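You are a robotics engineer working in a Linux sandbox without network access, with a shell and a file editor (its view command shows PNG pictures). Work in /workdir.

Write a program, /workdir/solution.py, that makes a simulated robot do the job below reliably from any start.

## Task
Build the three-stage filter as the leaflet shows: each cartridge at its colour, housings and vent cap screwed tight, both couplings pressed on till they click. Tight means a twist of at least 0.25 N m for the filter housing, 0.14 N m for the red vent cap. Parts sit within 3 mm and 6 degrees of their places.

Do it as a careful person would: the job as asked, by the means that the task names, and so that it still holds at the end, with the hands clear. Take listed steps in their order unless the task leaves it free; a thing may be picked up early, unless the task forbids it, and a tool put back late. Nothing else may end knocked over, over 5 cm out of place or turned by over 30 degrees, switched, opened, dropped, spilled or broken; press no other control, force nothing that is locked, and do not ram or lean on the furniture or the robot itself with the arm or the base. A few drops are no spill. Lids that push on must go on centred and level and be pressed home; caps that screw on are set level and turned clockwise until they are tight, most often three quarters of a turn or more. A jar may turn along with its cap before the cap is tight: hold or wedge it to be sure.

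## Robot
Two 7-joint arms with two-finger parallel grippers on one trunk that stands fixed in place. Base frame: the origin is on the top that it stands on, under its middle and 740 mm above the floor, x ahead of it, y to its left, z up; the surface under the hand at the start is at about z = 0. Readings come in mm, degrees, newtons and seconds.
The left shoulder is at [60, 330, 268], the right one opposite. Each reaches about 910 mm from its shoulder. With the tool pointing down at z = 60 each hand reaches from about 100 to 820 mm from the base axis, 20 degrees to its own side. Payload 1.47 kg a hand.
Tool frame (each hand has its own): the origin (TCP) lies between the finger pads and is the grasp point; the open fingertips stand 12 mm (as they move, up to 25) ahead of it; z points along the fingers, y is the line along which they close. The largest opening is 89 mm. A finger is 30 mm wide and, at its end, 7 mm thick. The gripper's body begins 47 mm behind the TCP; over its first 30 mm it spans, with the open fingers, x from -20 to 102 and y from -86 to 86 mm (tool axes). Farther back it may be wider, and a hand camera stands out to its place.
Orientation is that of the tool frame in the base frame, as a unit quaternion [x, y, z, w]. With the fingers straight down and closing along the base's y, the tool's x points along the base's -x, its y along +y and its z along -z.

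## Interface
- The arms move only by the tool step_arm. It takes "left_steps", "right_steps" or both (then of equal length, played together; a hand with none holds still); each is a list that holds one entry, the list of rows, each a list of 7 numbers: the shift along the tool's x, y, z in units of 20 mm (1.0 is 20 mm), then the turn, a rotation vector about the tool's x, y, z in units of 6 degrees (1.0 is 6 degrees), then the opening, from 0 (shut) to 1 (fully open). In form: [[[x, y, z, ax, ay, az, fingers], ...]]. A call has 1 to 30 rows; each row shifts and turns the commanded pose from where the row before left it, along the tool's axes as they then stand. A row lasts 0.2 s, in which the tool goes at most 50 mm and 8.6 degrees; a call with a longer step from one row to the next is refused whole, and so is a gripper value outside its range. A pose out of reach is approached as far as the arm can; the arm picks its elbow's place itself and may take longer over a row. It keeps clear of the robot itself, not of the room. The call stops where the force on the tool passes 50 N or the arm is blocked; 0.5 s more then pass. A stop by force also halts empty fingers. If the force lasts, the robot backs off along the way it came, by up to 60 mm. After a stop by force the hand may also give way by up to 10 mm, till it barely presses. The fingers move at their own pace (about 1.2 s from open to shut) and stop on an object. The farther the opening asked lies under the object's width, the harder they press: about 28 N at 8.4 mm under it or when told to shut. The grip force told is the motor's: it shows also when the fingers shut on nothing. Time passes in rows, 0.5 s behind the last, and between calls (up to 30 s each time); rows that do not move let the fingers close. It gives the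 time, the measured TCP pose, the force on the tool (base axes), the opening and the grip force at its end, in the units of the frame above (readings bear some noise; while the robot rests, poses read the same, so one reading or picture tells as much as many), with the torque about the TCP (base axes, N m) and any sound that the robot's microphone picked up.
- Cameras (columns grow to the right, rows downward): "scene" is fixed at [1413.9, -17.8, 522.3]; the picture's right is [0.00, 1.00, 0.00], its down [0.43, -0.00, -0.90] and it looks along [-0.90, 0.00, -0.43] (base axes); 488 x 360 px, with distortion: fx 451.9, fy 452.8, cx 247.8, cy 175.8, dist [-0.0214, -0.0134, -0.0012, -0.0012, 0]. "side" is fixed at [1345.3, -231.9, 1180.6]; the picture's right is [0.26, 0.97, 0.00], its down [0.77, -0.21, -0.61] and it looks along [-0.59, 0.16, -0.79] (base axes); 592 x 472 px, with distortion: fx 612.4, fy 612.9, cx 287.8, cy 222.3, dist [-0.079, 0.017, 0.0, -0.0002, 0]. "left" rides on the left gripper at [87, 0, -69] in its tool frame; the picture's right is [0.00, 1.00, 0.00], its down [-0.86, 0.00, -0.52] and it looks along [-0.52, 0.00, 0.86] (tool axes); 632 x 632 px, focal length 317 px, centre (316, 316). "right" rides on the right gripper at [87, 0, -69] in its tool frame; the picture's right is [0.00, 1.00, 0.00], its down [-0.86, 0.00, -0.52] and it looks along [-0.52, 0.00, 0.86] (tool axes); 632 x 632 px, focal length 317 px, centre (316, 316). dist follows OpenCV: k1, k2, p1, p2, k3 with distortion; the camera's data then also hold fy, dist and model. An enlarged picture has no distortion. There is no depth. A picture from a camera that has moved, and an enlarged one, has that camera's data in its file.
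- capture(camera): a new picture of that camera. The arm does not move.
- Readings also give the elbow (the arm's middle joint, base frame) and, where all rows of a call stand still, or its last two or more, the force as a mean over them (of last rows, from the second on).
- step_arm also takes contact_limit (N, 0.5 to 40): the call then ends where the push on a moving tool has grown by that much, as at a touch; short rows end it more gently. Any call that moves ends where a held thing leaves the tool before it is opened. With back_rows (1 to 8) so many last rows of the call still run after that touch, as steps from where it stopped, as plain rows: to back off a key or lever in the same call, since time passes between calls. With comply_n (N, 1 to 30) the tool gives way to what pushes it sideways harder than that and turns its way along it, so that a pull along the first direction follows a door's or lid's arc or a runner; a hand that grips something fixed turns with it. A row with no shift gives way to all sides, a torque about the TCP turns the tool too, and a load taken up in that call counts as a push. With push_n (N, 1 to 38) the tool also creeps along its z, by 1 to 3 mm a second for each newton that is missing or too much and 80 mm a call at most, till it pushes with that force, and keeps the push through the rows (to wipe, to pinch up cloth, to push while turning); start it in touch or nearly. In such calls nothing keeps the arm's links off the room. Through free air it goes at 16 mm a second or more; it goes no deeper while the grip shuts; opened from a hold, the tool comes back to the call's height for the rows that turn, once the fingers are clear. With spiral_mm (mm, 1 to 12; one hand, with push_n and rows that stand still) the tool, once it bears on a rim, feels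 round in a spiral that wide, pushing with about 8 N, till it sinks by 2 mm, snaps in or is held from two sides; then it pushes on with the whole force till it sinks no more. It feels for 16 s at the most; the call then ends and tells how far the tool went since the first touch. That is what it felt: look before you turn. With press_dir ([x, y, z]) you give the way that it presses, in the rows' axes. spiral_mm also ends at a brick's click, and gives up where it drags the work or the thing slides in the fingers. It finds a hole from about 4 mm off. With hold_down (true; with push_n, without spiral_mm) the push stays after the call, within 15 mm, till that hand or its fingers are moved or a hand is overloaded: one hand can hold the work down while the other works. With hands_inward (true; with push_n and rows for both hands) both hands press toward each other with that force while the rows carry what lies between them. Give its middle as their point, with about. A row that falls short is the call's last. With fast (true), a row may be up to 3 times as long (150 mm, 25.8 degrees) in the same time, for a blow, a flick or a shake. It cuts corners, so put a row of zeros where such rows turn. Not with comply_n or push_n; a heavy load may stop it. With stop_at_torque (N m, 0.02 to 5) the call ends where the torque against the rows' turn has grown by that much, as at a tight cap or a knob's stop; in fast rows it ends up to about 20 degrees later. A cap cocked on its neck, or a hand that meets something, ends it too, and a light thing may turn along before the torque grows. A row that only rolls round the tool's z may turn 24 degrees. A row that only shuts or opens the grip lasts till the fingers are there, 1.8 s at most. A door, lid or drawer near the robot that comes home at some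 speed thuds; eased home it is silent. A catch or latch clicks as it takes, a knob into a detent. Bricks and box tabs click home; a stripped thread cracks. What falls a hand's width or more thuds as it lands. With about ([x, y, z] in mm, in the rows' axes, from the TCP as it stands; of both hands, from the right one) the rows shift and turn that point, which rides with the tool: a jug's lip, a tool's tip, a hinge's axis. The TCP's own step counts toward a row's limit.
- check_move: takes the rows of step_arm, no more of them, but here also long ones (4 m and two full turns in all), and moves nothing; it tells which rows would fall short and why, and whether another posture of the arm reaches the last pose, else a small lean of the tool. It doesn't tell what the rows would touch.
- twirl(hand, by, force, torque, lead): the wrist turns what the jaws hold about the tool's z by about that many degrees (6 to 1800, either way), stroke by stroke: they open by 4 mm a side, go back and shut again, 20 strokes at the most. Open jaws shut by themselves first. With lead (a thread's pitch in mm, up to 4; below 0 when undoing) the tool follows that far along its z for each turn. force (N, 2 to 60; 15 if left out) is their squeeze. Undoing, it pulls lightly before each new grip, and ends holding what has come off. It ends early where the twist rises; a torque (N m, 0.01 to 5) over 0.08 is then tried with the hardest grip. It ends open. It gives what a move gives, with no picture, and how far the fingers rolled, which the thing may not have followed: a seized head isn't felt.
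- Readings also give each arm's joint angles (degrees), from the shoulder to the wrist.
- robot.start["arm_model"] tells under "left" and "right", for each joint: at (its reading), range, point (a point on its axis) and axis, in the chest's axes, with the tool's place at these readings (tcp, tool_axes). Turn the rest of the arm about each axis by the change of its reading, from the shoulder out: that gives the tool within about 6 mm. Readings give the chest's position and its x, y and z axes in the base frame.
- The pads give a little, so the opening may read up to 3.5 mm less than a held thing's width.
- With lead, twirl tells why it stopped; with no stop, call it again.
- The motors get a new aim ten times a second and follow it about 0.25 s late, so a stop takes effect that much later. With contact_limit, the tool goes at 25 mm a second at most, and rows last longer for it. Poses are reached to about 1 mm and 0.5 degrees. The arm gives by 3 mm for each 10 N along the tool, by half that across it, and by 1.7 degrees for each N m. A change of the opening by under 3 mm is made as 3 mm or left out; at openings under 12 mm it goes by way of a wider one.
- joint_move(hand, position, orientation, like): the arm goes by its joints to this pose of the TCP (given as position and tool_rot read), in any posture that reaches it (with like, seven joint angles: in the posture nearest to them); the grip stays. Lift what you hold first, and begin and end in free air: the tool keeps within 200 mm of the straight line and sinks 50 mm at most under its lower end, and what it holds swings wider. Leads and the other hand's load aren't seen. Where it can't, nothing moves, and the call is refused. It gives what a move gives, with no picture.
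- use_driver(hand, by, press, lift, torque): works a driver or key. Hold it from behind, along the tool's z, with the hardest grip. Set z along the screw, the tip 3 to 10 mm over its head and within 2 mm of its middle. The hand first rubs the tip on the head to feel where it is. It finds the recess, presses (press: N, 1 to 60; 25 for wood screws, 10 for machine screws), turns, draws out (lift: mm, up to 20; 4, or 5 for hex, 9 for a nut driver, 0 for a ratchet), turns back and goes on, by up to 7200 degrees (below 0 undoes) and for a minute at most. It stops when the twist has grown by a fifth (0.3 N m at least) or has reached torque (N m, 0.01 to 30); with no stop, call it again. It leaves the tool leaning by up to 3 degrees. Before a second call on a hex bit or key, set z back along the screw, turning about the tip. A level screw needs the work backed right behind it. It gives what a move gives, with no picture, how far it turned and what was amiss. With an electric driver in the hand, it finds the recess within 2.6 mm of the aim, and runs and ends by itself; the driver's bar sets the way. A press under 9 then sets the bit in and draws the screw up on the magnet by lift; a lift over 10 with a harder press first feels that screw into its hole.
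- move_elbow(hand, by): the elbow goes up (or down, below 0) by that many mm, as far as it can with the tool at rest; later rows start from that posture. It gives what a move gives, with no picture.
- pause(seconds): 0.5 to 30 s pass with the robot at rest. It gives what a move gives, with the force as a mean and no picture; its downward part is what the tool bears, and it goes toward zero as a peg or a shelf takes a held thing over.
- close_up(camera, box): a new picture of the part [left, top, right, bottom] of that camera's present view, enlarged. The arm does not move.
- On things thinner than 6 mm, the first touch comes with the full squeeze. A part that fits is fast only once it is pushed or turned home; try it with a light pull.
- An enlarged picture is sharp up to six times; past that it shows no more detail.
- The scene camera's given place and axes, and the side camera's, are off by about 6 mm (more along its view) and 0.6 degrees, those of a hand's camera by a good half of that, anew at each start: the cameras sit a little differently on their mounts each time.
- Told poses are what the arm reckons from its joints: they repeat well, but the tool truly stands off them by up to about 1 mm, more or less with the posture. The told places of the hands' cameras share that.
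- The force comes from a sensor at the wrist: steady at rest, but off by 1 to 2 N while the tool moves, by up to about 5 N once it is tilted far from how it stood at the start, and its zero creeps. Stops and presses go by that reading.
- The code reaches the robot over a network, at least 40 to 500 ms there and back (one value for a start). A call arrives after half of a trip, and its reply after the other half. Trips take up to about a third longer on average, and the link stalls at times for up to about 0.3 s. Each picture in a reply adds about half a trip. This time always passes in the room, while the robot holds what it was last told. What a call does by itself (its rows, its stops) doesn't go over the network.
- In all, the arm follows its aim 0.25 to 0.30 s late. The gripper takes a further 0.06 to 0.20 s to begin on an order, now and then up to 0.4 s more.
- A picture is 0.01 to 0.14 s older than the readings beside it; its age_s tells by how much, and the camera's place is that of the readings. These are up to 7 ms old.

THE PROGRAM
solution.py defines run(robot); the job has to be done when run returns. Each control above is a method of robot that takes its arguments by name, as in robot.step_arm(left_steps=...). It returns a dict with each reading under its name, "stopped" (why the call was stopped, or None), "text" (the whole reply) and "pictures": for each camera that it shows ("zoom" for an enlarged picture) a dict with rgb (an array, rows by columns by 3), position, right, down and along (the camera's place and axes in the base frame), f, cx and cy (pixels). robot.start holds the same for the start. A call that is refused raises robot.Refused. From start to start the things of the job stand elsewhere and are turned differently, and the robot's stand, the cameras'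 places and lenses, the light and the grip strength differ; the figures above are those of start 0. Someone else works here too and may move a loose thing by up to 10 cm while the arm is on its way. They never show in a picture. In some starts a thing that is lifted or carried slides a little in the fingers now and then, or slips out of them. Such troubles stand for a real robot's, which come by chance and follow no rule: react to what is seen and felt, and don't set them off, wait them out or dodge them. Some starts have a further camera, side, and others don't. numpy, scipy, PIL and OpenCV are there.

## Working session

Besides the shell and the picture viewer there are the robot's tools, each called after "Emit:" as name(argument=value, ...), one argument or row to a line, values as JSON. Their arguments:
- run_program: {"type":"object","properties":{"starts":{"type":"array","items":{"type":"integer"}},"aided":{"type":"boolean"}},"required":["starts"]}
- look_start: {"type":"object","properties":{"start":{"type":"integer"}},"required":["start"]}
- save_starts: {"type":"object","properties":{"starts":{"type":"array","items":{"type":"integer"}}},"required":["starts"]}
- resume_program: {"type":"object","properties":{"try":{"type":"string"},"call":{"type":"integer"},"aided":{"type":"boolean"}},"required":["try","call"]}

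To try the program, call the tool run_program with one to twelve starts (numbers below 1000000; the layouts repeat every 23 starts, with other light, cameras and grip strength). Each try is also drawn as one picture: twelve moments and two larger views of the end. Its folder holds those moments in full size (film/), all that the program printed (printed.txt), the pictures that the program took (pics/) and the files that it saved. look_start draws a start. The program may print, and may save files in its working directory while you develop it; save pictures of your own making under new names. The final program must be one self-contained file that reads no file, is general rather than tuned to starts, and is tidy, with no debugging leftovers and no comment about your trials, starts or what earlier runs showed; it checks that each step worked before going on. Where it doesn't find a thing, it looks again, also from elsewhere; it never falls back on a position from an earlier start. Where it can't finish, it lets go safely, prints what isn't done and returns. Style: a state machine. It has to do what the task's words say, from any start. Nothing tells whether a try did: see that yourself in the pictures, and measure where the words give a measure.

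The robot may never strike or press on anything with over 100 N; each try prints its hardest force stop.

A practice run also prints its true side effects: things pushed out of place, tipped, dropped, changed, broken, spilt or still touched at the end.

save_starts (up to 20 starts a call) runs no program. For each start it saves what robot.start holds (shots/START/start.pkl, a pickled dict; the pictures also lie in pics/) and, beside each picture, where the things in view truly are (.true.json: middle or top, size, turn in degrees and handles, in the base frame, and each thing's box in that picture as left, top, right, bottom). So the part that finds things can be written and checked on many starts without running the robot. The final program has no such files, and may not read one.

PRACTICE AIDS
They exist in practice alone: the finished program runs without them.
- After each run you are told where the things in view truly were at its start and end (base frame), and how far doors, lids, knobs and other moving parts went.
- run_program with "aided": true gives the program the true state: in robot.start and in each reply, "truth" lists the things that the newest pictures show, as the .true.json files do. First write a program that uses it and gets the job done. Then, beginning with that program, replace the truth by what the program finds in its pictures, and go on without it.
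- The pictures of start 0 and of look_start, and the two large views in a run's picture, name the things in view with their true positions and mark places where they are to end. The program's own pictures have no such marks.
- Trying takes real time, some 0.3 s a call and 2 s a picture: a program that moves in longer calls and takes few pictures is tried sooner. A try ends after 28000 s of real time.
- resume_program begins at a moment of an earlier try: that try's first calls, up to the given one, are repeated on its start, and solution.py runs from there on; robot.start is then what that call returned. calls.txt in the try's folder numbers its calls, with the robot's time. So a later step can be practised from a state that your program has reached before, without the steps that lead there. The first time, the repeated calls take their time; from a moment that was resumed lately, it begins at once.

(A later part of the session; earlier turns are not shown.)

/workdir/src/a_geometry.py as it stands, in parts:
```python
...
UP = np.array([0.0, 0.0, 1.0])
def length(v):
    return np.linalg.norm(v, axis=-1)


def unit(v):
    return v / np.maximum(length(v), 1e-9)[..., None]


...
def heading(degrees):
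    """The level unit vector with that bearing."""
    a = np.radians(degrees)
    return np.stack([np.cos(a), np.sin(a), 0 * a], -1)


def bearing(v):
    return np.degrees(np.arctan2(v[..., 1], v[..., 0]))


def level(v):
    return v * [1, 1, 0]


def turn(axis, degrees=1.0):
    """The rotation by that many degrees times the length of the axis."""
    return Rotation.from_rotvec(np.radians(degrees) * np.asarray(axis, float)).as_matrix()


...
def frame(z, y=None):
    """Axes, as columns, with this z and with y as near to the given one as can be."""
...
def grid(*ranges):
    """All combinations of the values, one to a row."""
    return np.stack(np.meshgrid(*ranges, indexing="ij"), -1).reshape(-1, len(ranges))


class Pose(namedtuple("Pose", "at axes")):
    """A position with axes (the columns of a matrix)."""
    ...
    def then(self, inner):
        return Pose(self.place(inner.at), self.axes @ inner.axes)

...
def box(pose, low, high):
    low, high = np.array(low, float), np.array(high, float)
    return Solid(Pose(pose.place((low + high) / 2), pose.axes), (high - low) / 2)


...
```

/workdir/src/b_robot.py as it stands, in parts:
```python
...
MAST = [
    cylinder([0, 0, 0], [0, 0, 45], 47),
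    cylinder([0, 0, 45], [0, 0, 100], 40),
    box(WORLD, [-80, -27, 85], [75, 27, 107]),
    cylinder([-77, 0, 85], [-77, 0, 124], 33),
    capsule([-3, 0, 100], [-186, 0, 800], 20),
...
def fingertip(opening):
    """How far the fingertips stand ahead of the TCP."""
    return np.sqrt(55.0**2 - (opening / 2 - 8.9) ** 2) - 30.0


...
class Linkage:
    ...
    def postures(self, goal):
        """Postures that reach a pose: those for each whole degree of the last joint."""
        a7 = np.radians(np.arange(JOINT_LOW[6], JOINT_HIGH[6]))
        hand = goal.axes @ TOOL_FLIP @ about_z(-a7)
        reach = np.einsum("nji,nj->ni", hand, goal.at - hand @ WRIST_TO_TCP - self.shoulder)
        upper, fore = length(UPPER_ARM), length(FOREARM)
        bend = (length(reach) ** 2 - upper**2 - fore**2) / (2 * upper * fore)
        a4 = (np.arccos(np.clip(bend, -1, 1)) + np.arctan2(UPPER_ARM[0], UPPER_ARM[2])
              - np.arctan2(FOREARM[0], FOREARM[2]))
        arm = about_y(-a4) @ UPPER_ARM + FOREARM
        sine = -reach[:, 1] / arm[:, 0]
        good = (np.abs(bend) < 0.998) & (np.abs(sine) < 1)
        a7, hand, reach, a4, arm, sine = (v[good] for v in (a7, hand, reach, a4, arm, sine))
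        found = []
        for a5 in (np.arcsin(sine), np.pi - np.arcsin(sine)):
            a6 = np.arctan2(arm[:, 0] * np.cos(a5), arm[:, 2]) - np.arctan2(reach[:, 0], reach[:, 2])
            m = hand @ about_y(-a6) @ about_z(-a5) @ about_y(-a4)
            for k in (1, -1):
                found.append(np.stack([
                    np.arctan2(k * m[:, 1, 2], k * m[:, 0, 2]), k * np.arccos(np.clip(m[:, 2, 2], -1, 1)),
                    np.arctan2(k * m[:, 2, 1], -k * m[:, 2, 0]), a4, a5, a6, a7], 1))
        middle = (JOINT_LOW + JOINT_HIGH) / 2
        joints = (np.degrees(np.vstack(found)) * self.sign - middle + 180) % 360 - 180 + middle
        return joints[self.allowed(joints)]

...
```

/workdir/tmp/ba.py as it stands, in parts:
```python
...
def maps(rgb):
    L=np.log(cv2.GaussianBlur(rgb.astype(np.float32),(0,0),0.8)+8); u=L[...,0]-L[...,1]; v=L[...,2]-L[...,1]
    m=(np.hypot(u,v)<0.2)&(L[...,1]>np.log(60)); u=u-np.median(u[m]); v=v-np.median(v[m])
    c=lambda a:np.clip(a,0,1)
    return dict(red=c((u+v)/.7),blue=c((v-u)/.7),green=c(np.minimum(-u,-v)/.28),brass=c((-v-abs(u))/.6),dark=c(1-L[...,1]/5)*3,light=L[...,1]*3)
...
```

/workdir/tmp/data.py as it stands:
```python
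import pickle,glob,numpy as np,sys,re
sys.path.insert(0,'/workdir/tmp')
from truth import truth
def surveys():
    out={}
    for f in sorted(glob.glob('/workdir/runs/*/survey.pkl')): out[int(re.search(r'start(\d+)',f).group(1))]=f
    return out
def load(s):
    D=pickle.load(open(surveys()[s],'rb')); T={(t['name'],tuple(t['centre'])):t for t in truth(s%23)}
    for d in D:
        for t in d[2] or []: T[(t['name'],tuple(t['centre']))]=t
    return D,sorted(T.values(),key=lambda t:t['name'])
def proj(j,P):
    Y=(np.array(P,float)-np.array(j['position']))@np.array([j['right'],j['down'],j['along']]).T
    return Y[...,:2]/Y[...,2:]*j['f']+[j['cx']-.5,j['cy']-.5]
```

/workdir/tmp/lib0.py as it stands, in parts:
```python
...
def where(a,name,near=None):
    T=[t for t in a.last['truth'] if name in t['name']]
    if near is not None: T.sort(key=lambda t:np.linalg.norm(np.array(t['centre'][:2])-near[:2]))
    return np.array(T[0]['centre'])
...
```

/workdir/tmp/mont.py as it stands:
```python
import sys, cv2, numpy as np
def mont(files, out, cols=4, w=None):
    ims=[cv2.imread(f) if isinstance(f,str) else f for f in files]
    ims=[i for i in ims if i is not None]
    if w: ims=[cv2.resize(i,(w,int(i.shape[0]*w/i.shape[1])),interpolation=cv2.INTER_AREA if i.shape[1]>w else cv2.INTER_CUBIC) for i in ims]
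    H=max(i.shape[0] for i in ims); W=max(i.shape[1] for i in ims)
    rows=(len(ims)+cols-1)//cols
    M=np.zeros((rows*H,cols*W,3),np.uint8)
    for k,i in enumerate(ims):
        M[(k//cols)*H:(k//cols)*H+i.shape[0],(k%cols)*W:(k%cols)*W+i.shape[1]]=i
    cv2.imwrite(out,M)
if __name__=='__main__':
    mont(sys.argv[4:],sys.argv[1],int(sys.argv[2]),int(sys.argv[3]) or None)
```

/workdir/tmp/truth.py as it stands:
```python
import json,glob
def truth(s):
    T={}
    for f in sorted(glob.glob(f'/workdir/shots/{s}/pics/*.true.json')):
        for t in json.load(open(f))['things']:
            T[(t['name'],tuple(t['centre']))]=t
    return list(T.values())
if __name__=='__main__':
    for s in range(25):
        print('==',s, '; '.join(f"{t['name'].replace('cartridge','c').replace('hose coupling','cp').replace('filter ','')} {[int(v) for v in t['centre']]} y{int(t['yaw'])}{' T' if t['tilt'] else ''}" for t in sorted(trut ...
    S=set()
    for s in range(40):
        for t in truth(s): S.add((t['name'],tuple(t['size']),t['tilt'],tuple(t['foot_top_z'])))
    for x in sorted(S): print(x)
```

View /workdir/tmp/m1.png

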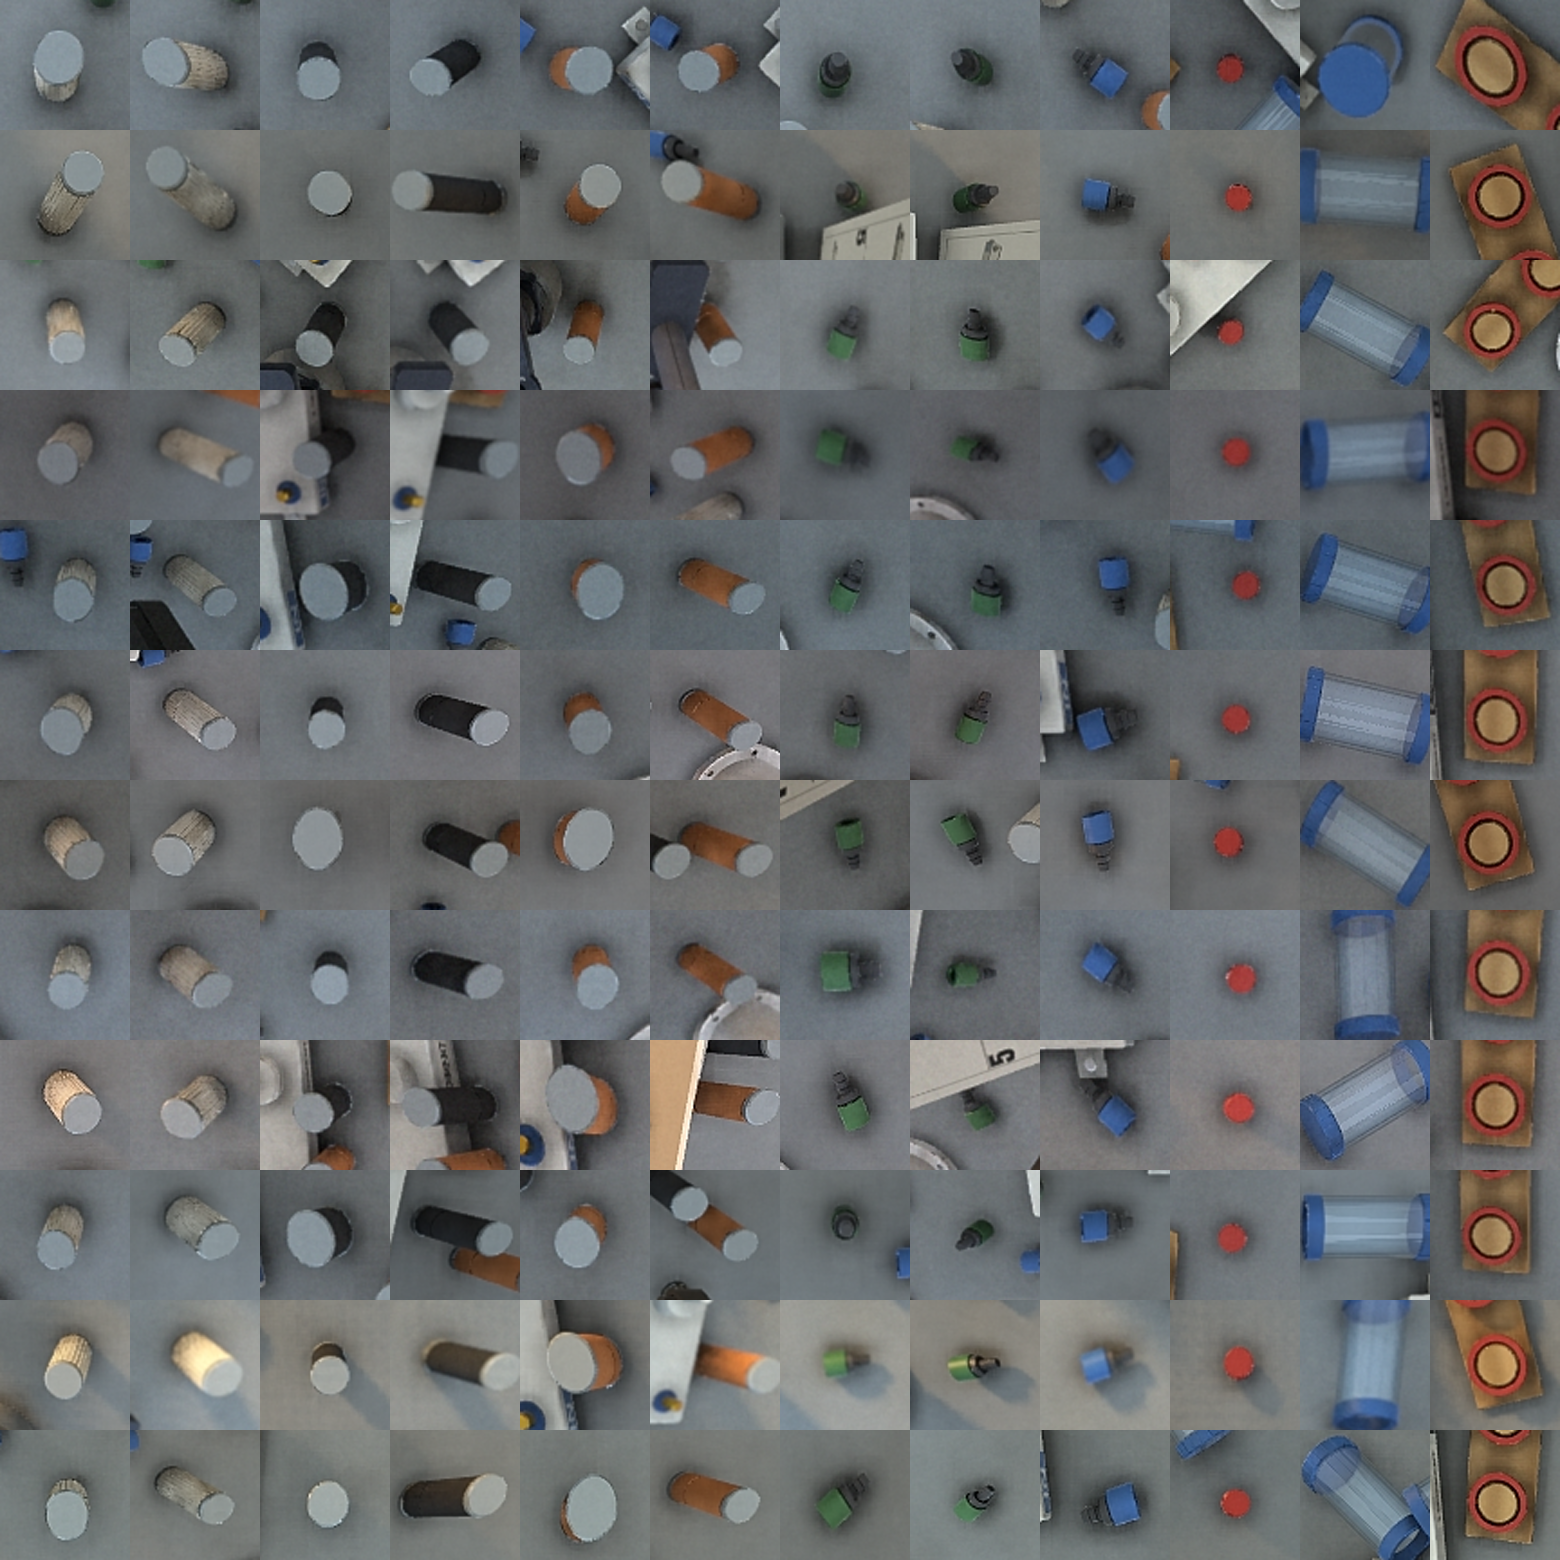

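```bash
cd /workdir/src; cat > d_vision.py <<'E'
# ---------------------------------------------------------------- seeing

LENS = np.array([87.0, 0.0, -69.0])


def hand_solids(tool, opening):
    """The parts of a hand that hide things from its camera."""
    y, tip = opening / 2, fingertip(opening)
    solids = [box(tool, [-30, -70, -150], [30, 70, -44])]
    for low, high in (([-17, y + 1, tip - 40], [17, y + 9, tip + 1]),
                      ([-10, y + 6, tip - 50], [10, y + 22, tip - 5]),
                      ([-17, y, -90], [17, 92, tip - 38])):
        solids.append(box(tool, low, high))
        solids.append(box(tool, [low[0], -high[1], low[2]], [high[0], -low[1], high[2]]))
    return solids


def ray_lengths(origin, rays, solids):
    """How many times its own length each ray runs until it meets a solid's bounding box."""
    nearest = np.full(rays.shape[:-1], np.inf)
    for solid in solids:
        half = (solid.half[[0, 0, 1]] if solid.is_round else solid.half) + solid.skin
        start, along = solid.pose.local(origin), rays @ solid.pose.axes + 1e-9
        one, other = (-half - start) / along, (half - start) / along
        enter, leave = np.minimum(one, other).max(-1), np.maximum(one, other).min(-1)
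        nearest = np.where((enter < leave) & (enter > 0), np.minimum(nearest, enter), nearest)
    return nearest


class View:
    """A picture from a hand's camera. The mount is that camera's error, shared by its views."""

    def __init__(self, picture, mount, screens):
        axes = np.array([picture["right"], picture["down"], picture["along"]], float).T
        self.told = Pose(np.array(picture["position"], float), Rotation.from_matrix(axes).as_matrix())
        self.mount, self.focal = mount, picture["f"]
        self.centre = np.array([picture["cx"], picture["cy"]]) - 0.5
        self.size = np.array(picture["rgb"].shape[1::-1])
        self.depths = np.full(self.size[::-1] // 4 + 1, np.inf)
        self.hide_behind(screens)
        logs = np.log(cv2.GaussianBlur(picture["rgb"].astype(np.float32), (0, 0), 0.8) + 8)
        red, green, blue = np.moveaxis(logs, -1, 0)
        self.tones = np.stack([red - green, blue - green, (red + green + blue) / 3])
        plain = (np.hypot(*self.tones[:2]) < 0.2) & (green > 4.2)
        if plain.mean() > 0.03:
            self.tones -= np.median(self.tones[:, plain], axis=1)[:, None, None]
        self.maps = {}

    def camera(self, change=0.0):
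        error = self.mount + change
        return self.told.then(Pose(error[:3], turn(error[3:])))

    def hide_behind(self, solids):
        rows, columns = np.indices(self.depths.shape) * 4 + 1.5
        rays = np.stack([columns - self.centre[0], rows - self.centre[1], 0 * rows + self.focal], -1)
        camera = self.camera()
        lengths = ray_lengths(camera.at, rays / self.focal @ camera.axes.T, solids)
        self.depths = np.minimum(self.depths, lengths)

    def project(self, points, camera=None):
        """Pixels and depths of points."""
        local = (camera or self.camera()).local(points)
        depth = np.maximum(local[..., 2], 1.0)
        return local[..., :2] * (self.focal / depth)[..., None] + self.centre, depth

    def sees(self, pixels, depth):
        inside = ((pixels > 2) & (pixels < self.size - 3)).all(-1) & (depth > 1)
        return inside & (depth < self.read(self.depths, pixels / 4 - 0.4))

    @staticmethod
    def read(image, pixels):
        index = np.clip(pixels + 0.5, 0, np.array(image.shape[::-1]) - 1).astype(int)
        return image[index[..., 1], index[..., 0]]

    def map(self, colour):
        """How much each pixel has of a colour: about 0 on the table, 1 on that colour."""
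        if colour not in self.maps:
            self.maps[colour] = np.float32(COLOURS[colour](*self.tones))
        return self.maps[colour]


def share(values):
    return np.clip(values, 0, 1)


def spread_out(values):
    return cv2.dilate(np.float32(values), np.ones((7, 7)))


COLOURS = {
    "red": lambda r, b, tone: share((r + b) / 0.6),
    "blue": lambda r, b, tone: share((b - r) / 0.7),
    "green": lambda r, b, tone: share(np.minimum(-r, -b) / 0.22),
    "brass": lambda r, b, tone: share((-b - np.abs(r)) / 0.5),
    "orange": lambda r, b, tone: share(np.minimum(r, -b) / 0.4),
    "wood": lambda r, b, tone: share(np.minimum(r / 0.2, -b / 0.3)),
    "cream": lambda r, b, tone: share((r - b) / 0.2) * share((1.0 - r + b) / 0.3) * share((tone + 0.6) / 0.3),
    "light": lambda r, b, tone: np.clip(tone, -0.5, 0.8) / 0.35,
    "dark": lambda r, b, tone: np.clip(-tone, -0.2, 1.5) / 0.6,
    "inlet": lambda r, b, tone: spread_out(share((b - r) / 0.7)) * spread_out(share((-b - np.abs(r)) / 0.5)),
}


class Band:
    """A coloured stretch of a round body. At a closed end, the end face has that colour too."""

    def __init__(self, colour, low, high, radius, closed=(True, True), offset=(0, 0), faces=None):
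        self.colour, self.ends, self.radius = colour, (low, high), radius
        self.closed, self.offset, self.faces = closed, np.array([*offset, 0.0]), faces

    def outline(self, eye, count):
        """Points of the outline as seen from eyes, the way along it at each, and the way out."""
        eye = eye - self.offset
        middle = np.arctan2(eye[:, 1], eye[:, 0])[:, None]
        limb = np.arccos(np.minimum(self.radius / length(eye[:, :2]), 1))[:, None]
        steps = (np.arange(count) + 0.5) / count
        pieces = []
        for z, sign, closed in zip(self.ends, (-1, 1), self.closed):
            behind = (closed & (sign * (eye[:, 2] - z) > 0))[:, None]
            span = np.where(behind, 2 * np.pi - 2 * limb, 2 * limb)
            out = heading(np.degrees(middle + np.where(behind, limb, -limb) + span * steps))
            along = np.cross(UP, out) * (self.radius * span / count)[..., None]
            pieces.append((self.radius * out + z * UP, along, np.where(behind[..., None], out, sign * UP)))
        height = self.ends[1] - self.ends[0]
        steps = steps[::2] + 0.5 / count if height < self.radius else steps
        for sign in (-1, 1):
            out = heading(np.degrees(middle + sign * limb + 0 * steps))
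            points = self.radius * out + (self.ends[0] + height * steps)[:, None] * UP
            pieces.append((points, 0 * out + UP * height / len(steps) * (limb > 0)[..., None], out))
        points, along, out = (np.concatenate(piece, 1) for piece in zip(*pieces))
        if self.faces:
            along = along * (self.faces * (eye[:, 2] - self.ends[0]) > 0)[:, None, None]
        return points + self.offset, along, out


class Face:
    """A coloured flat polygon that shows from one side."""

    def __init__(self, colour, corners, side):
        self.colour, self.corners, self.side = colour, np.array(corners, float), np.array(side, float)

    def outline(self, eye, count):
        edges = np.roll(self.corners, -1, 0) - self.corners
        counts = np.ceil(1.5 * count * length(edges) / length(edges).max()).astype(int)
        middle = self.corners.mean(0)
        points = np.vstack([corner + edge * ((np.arange(n) + 0.5) / n)[:, None]
                            for corner, edge, n in zip(self.corners, edges, counts)])
        shown = ((eye - middle) @ self.side > 0)[:, None, None]
        along = np.repeat(edges / counts[:, None], counts, 0) * shown
        return points + 0 * along, along, points - middle + 0 * along


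def trace(figure, at, axes, view, count):
    """A figure's outline in a view, for several poses: its points in the thing's frame, their
    pixels, outward normals, pixels to a mm, the length each stands for, and which ones show."""
    camera = view.camera()
    eye = np.einsum("nji,nj->ni", axes, camera.at - at)
    local, along, out = figure.outline(eye, count)
    normal = np.cross(along, unit(local - eye[:, None]))
    extent = length(normal)
    normal = unit(normal) * np.sign((normal * out).sum(-1))[..., None]
    back = np.swapaxes(axes, 1, 2)
    points = at[:, None] + local @ back
    pixels, depth = view.project(points, camera)
    outward = view.project(points + normal @ back, camera)[0] - pixels
    return local, pixels, unit(outward), length(outward), extent, view.sees(pixels, depth) & (extent > 0)


def evidence(figures, at, axes, views, margin, count=4):
    """For several poses, how clearly the pictures show the figures' outlines: 0 to 1."""
    total, weight = np.zeros(len(at)), np.zeros(len(at))
    for view in views:
        found, shown, whole = 0.0, 0.0, 1e-6
        for figure in figures:
            _, pixels, normals, scale, extent, seen = trace(figure, at, axes, view, count)
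            step = normals * np.maximum(margin * scale, 1.5)[..., None]
            image = view.map(figure.colour)
            contrast = np.clip(view.read(image, pixels - step) - view.read(image, pixels + step), -0.3, 1)
            found += (contrast * extent * seen).sum(1)
            shown += (extent * seen).sum(1)
            whole += extent.sum(1)
        total += found / whole
        weight += shown / whole
    return total / (weight + 0.15 * np.sqrt(len(views)))


def find_edges(figure, pose, view, reach):
    """Outline points (thing's frame), with normal, nearest colour edge and pixel noise of each."""
    local, pixels, normals, scale, extent, seen = (
        v[0] for v in trace(figure, pose.at[None], pose.axes[None], view, 16))
    stride = np.maximum(reach * scale / 12, 0.45)
    offsets = np.arange(-16, 17)
    probes = np.float32(pixels[:, None] + (stride[:, None] * offsets)[..., None] * normals[:, None])
    profiles = cv2.remap(view.map(figure.colour), probes[..., 0], probes[..., 1], cv2.INTER_LINEAR,
                         borderMode=cv2.BORDER_REPLICATE)
    drop = -5.0 * gaussian_filter1d(profiles, 2.0, axis=1, order=1)
    best = (np.minimum(drop, 1.5) * np.exp(-(offsets / 18) ** 2))[:, 3:-3].argmax(1) + 3
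    before, peak, after = (drop[np.arange(len(best)), best + k] for k in (-1, 0, 1))
    place = offsets[best] + np.clip(0.5 * (before - after) / (before - 2 * peak + after - 1e-9), -0.5, 0.5)
    good = seen & (peak > 0.2) & (peak >= np.maximum(before, after))
    noise = 2 * stride * np.sqrt(np.maximum(1, 12 * stride / np.maximum(extent * scale, 1e-3)))
    edges = pixels + (place * stride)[:, None] * normals
    return local[good], normals[good], edges[good], noise[good], 2 * stride[good]


def adjust(figures, pose, views, freedom, reaches, mounts=()):
    """Shifts and turns a pose until the figures' outlines lie on the pictures' edges.

    Each row of freedom is a likely error of the pose: a shift and a turn, in base axes.
    The errors of the given camera mounts are corrected along with it."""
    freedom = np.array(freedom, float)
    count, mount_errors = len(freedom), np.array([3, 3, 3, 0.5, 0.5, 0.5])
    values = np.zeros(count + 6 * len(mounts))
    applied = np.zeros((len(mounts), 6))

    def moved(values):
        change = values[:count] @ freedom
        return Pose(pose.at + change[:3], turn(change[3:]) @ pose.axes)

    def misfits(values):
        now, changes = moved(values), values[count:].reshape(-1, 6) * mount_errors
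        errors = []
        for view, (local, normals, edges, noise, tolerance) in zip(views, samples):
            change = sum((c - a for c, a, m in zip(changes, applied, mounts) if m is view.mount), 0.0)
            miss = ((view.project(now.place(local), view.camera(change))[0] - edges) * normals).sum(1)
            errors.append(np.sign(miss) * np.sqrt(np.log1p((miss / tolerance) ** 2)) * tolerance / noise)
        return np.concatenate(errors + [values])

    for reach in reaches:
        samples = [[np.concatenate(v) for v in zip(*(find_edges(f, moved(values), view, reach) for f in figures))]
                   for view in views]
        values = least_squares(misfits, values, max_nfev=10).x
        for mount, done, wanted in zip(mounts, applied, values[count:].reshape(-1, 6) * mount_errors):
            mount += wanted - done
            done[:] = wanted
    return moved(values)


def freedom(shift=0.0, lift=0.0, lean=0.0, spin=0.0):
    """Likely errors of a pose, for adjust."""
    rows = np.diag([shift, shift, lift, lean, lean, spin])
    return rows[rows.any(1)]


E
cat > e_things.py <<'E'
# ---------------------------------------------------------------- the things of the job

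class Kind:
    """What a sort of thing looks like. The key is a colour that marks it, round the anchor."""

    def __init__(self, figures, key, anchor=(0, 0, 0), spot=20.0, grain=6.0, radius=0.0, height=0.0):
        self.figures, self.key, self.anchor = figures, key, np.array(anchor, float)
        self.spot, self.grain, self.radius, self.height = spot, grain, radius, height


def rectangle(x, y_low, z_low, y_high, z_high):
    return [[-x, y_low, z_low], [x, y_low, z_low], [x, y_high, z_high], [-x, y_high, z_high]]


OPEN = (False, False)
VENT = (157.0, 20.0)
NIPPLES = {"blue": (-200.0, -12.0), "green": (200.0, -12.0)}
BOSSES = {"white": (-90.0, 0.0), "black": (0.0, 0.0), "orange": (90.0, 0.0)}

FITTINGS = [Band("red", 36, 46, 7.75, offset=VENT), Band("brass", 46, 55, 2.75, offset=VENT)]
for name, offset in NIPPLES.items():
    FITTINGS += [Band(name, 36, 38.5, 12.75, offset=offset), Band("brass", 38.5, 55, 5.75, offset=offset)]

MANIFOLD = Kind([Face("light", rectangle(223, -37, 35, 37, 35), UP)] + FITTINGS,
                "inlet", (*NIPPLES["blue"], 42), spot=14, grain=8)
LEAFLET = Kind([Face("light", rectangle(210, -97, 3, 52, 261), [0, -0.87, 0.5]),
                Face("light", rectangle(210, -97, 2, 96, 2), [0, 0.87, -0.1])],
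               "light", (0, -22, 130), spot=120, grain=18)
BOARD = Kind([Face("wood", rectangle(125, -35, 8, 35, 8), UP)], "wood", (0, 0, 10), spot=50, grain=8)
CAP = Kind([Band("red", -3, 10, 12.5)], "red", (0, 0, 4), spot=20, grain=5, radius=12.5, height=20)
RING = Kind([Band("red", -2.5, 2.5, 29)], "red", spot=55, grain=5, radius=29, height=5)
HOUSING = Kind([Band("blue", -57, -43, 27.4, (True, False)), Band("blue", 41, 57, 28.5)],
               "blue", spot=60, grain=8, radius=28.5, height=114)
CARTRIDGES = {
    name: Kind([Band(colour, -38, 38, 17, OPEN), Band("light", 41, 42, 17.5, faces=1),
                Band("light", -42, -41, 17.5, faces=-1)], colour, spot=30, radius=17.5, height=84)
    for name, colour in (("white", "cream"), ("black", "dark"), ("orange", "orange"))
}
COUPLINGS = {
    name: Kind([Band(name, -23.5, -0.5, 12.5, (True, False)), Band("dark", 8, 23.5, 5.5, (False, True))],
               name, (0, 0, -12), spot=20, grain=5, radius=12.5, height=47)
    for name in NIPPLES
}


def search(kind, stances, views, low, high, most=6):
    """Likely poses of a thing between two corners on the table, with their scores, best first.
    A stance is a height with axes."""
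    found = []
    xs, ys = (np.arange(a, b, kind.grain) for a, b in zip(low, high))
    cells = grid(xs, ys, [0.0])
    for height, group in itertools.groupby(stances, lambda stance: stance[0]):
        axes = np.array([stance[1] for stance in group])
        anchors = axes @ kind.anchor
        total, seen = 0.0, 0.3
        for view in views:
            pixels, depth = view.project(cells + UP * (height + anchors[0, 2]))
            shown = view.sees(pixels, depth)
            total, seen = total + view.read(view.map(kind.key), pixels) * shown, seen + shown
        plan = (total / seen).reshape(len(xs), len(ys))
        blob = kind.spot / kind.grain / 3
        peaks = cv2.GaussianBlur(plan, (0, 0), blob) - cv2.GaussianBlur(plan, (0, 0), 3 * blob)
        spots = cells[np.argsort(-peaks.ravel())[:max(60, min(1500, 9000 // len(axes)))]]
        at = (spots[:, None] - level(anchors) + UP * height).reshape(-1, 3)
        all_axes = np.tile(axes, (len(spots), 1, 1))
        scores = evidence(kind.figures, at, all_axes, views, 0.8 * kind.grain, 3)
        for _ in range(most):
            best = scores.argmax()
            found.append((scores[best], Pose(at[best], all_axes[best])))
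            alike = np.abs(all_axes - all_axes[best]).max((1, 2)) < 0.7
            scores[alike & (length(at - at[best]) < kind.spot)] = -1
    found.sort(key=lambda entry: -entry[0])
    results = []
    for _, pose in found[:2 * most]:
        g = kind.grain
        pose = adjust(kind.figures, pose, views, freedom(shift=2 * g, spin=15), [1.5 * g, 0.7 * g])
        score = evidence(kind.figures, pose.at[None], pose.axes[None], views, 0.5 * g, 8)[0]
        results.append((score, pose))
    return sorted(results, key=lambda entry: -entry[0])


def turned_stances(height, step, end=360):
    return [(height, turn(UP, yaw)) for yaw in np.arange(0, end, step)]


def resting_stances(kind):
    """The ways in which a round part can rest on the table."""
    standing = [(kind.height / 2, np.eye(3))]
    return standing + [(kind.radius, frame(heading(yaw))) for yaw in range(0, 360, 20)]


E
cat > ../tmp/dev.py <<'E'
import sys,glob; sys.path.insert(0,'/workdir/tmp')
import numpy as np,time
np.set_printoptions(precision=1,suppress=True,linewidth=170)
exec(compile(''.join(open(f).read() for f in sorted(glob.glob('/workdir/src/*.py'))),'SRC','exec'))
import data
from mont import mont
def tool_of(p):
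    A=np.array([p['right'],p['down'],p['along']]).T; C=np.array([[0,1,0],[-.8555,0,-.5177],[-.5177,0,.8555]]).T; R=A@C.T
    return Pose(np.array(p['position'])-R@LENS,R)
def views_of(D):
    M={'left':np.zeros(6),'right':np.zeros(6)}; V=[]
    for d in D:
        v=View(d[1],M[d[0]],hand_solids(tool_of(d[1]),89)+MAST); v.rgb=d[1]['rgb']; V.append(v)
    return V,M
def overlay(v,items,k=1,im=None):
    im=cv2.resize(np.ascontiguousarray(v.rgb[...,::-1]),None,fx=k,fy=k,interpolation=cv2.INTER_CUBIC) if im is None else im
    for figs,pose in items:
        for f in figs:
            _,px,n,sc,ex,seen=trace(f,pose.at[None],pose.axes[None],v,16)
            for p in px[0][seen[0]]: cv2.circle(im,tuple((((p+.5)*k-.5)*16).astype(int)),16,(0,255,255),-1,cv2.LINE_AA,4)
    return im
E
cat > ../tmp/t1.py <<'E'
from dev import *
for s in data.surveys():
    D,T=data.load(s); t0=time.time(); V,M=views_of(D); t1=time.time()
    r=search(MANIFOLD,turned_stances(0,2.5),V,(-250,-700),(1050,700),2); t2=time.time()
    l=search(LEAFLET,turned_stances(0,8),V,(-250,-700),(1050,700),2); t3=time.time()
    t=[t for t in T if 'leaf' in t['name']][0]
    print(s,'M',r[0][1].at[:2],round(bearing(r[0][1].axes[:,0]),1),np.array([x[0]*100 for x in r]),'L',l[0][1].at[:2]-t['centre'][:2],round(bearing(l[0][1].axes[:,0])-t['yaw'],1),np.array([x[0]*100 for x in l]),np.array([t1-t0,t2-t1,t3-t2]))
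E
cd ../tmp; python3 t1.py
```

```text
15 M [276.8 155.1] -135.0 [57.6 39.6] L [-451.1  313.3] 9.0 [20.5 19.2] [0.4 2.4 0.9]
2 M [500.9   7.8] 179.9 [71.2 23.9] L [-431.2 -167. ] -174.7 [30.6 18. ] [0.4 2.2 0.9]
8 M [ 305.8 -180.7] -44.9 [63.2 48. ] L [-5.2  1.8] 179.5 [52.1 16.6] [0.4 2.2 0.8]
23 M [504.3  40. ] 0.1 [63.  27.3] L [102.2  23.4] 0.6 [34.3 15.1] [0.4 2.2 0.8]
24 M [451.   37.8] 0.0 [39.2 25.5] L [-105.8   33.2] 0.4 [41.7 32. ] [0.4 2.3 0.8]
26 M [497.5 -10.4] -0.0 [59.5 31.9] L [-678.2  174.2] 0.1 [20.6 15.6] [0.3 2.1 0.8]
27 M [500.4 -13.1] 0.7 [48.1 15.8] L [-344.6 -490. ] 0.1 [28.7 17. ] [0.3 2.1 0.7]
28 M [501.3  -9.5] 0.2 [48.9 24.9] L [-482.3 -558.7] 36.3 [24.3 17. ] [0.3 2.  0.8]
29 M [502.9  -9.8] 0.5 [62.1 14.8] L [-590.1  187.3] 5.2 [20.4 19.4] [0.3 2.  0.7]
30 M [454.6  42.9] 0.1 [63.3 30.9] L [4.  9.5] -177.0 [37.1 35.6] [0.3 2.  0.8]
32 M [453.6  37.2] 0.5 [54.8 51.1] L [-490.6   92.6] -187.0 [26.1 21.4] [0.3 2.  0.7]
33 M [497.6  -6.1] -0.2 [42.1 40.9] L [-664.6 -548.2] -6.7 [21.9 21.6] [0.3 2.  0.7]
34 M [451.2  36.4] 0.1 [53.5 50.5] L [  93.5 -621.3] -5.0 [40.4 36.1] [0.3 1.9 0.7]
35 M [445.2  36.2] 0.0 [55.7 37.9] L [  -0.  -611.8] -7.0 [31.2 13.3] [0.3 2.  0.8]
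36 M [444.1  34.5] 0.1 [56.3 32.2] L [-408.5 -555.4] 71.6 [23.4 10.6] [0.3 2.  0.7]
```

```bash
cd /workdir/tmp; cat > t2.py <<'E'
from dev import *
ims=[]
for s in data.surveys():
    D,T=data.load(s); V,M=views_of(D)
    t=[t for t in T if 'leaf' in t['name']][0]; P=Pose(level(np.array(t['centre'])),turn(UP,t['yaw']))
    o=[]
    for c in('light','cream'):
        for f in LEAFLET.figures:
            f.colour=c; o.append(evidence([f],P.at[None],P.axes[None],V,10,8)[0])
    print(s,np.array(o)*100)
    if s in(24,26,33,35): ims+=[overlay(V[i],[(LEAFLET.figures,P)]) for i in(1,2,5)]
mont(ims,'m1.png',4,400)
E
python3 t2.py
```

```text
15 [62.7 67.5 35.3 38.5]
2 [52.3 58.   8.1 28.7]
8 [70.3 57.5 26.2 22.2]
23 [58.2 25.8 39.1 -0.3]
24 [73.9 60.1 16.2 10.4]
26 [57.8 53.8 28.3 15.2]
27 [44.  64.7 15.8 25. ]
28 [53.7 61.8 19.4 19.4]
29 [43.6 61.4 15.2 23. ]
30 [68.8 54.6 23.4  9.2]
32 [47.7 27.9  6.9 16.5]
33 [62.  26.  38.9  8.4]
34 [57.3 63.5 -5.6 23.6]
35 [56.4 48.2 32.3 32.8]
36 [66.4 34.1 29.6  7.5]
```

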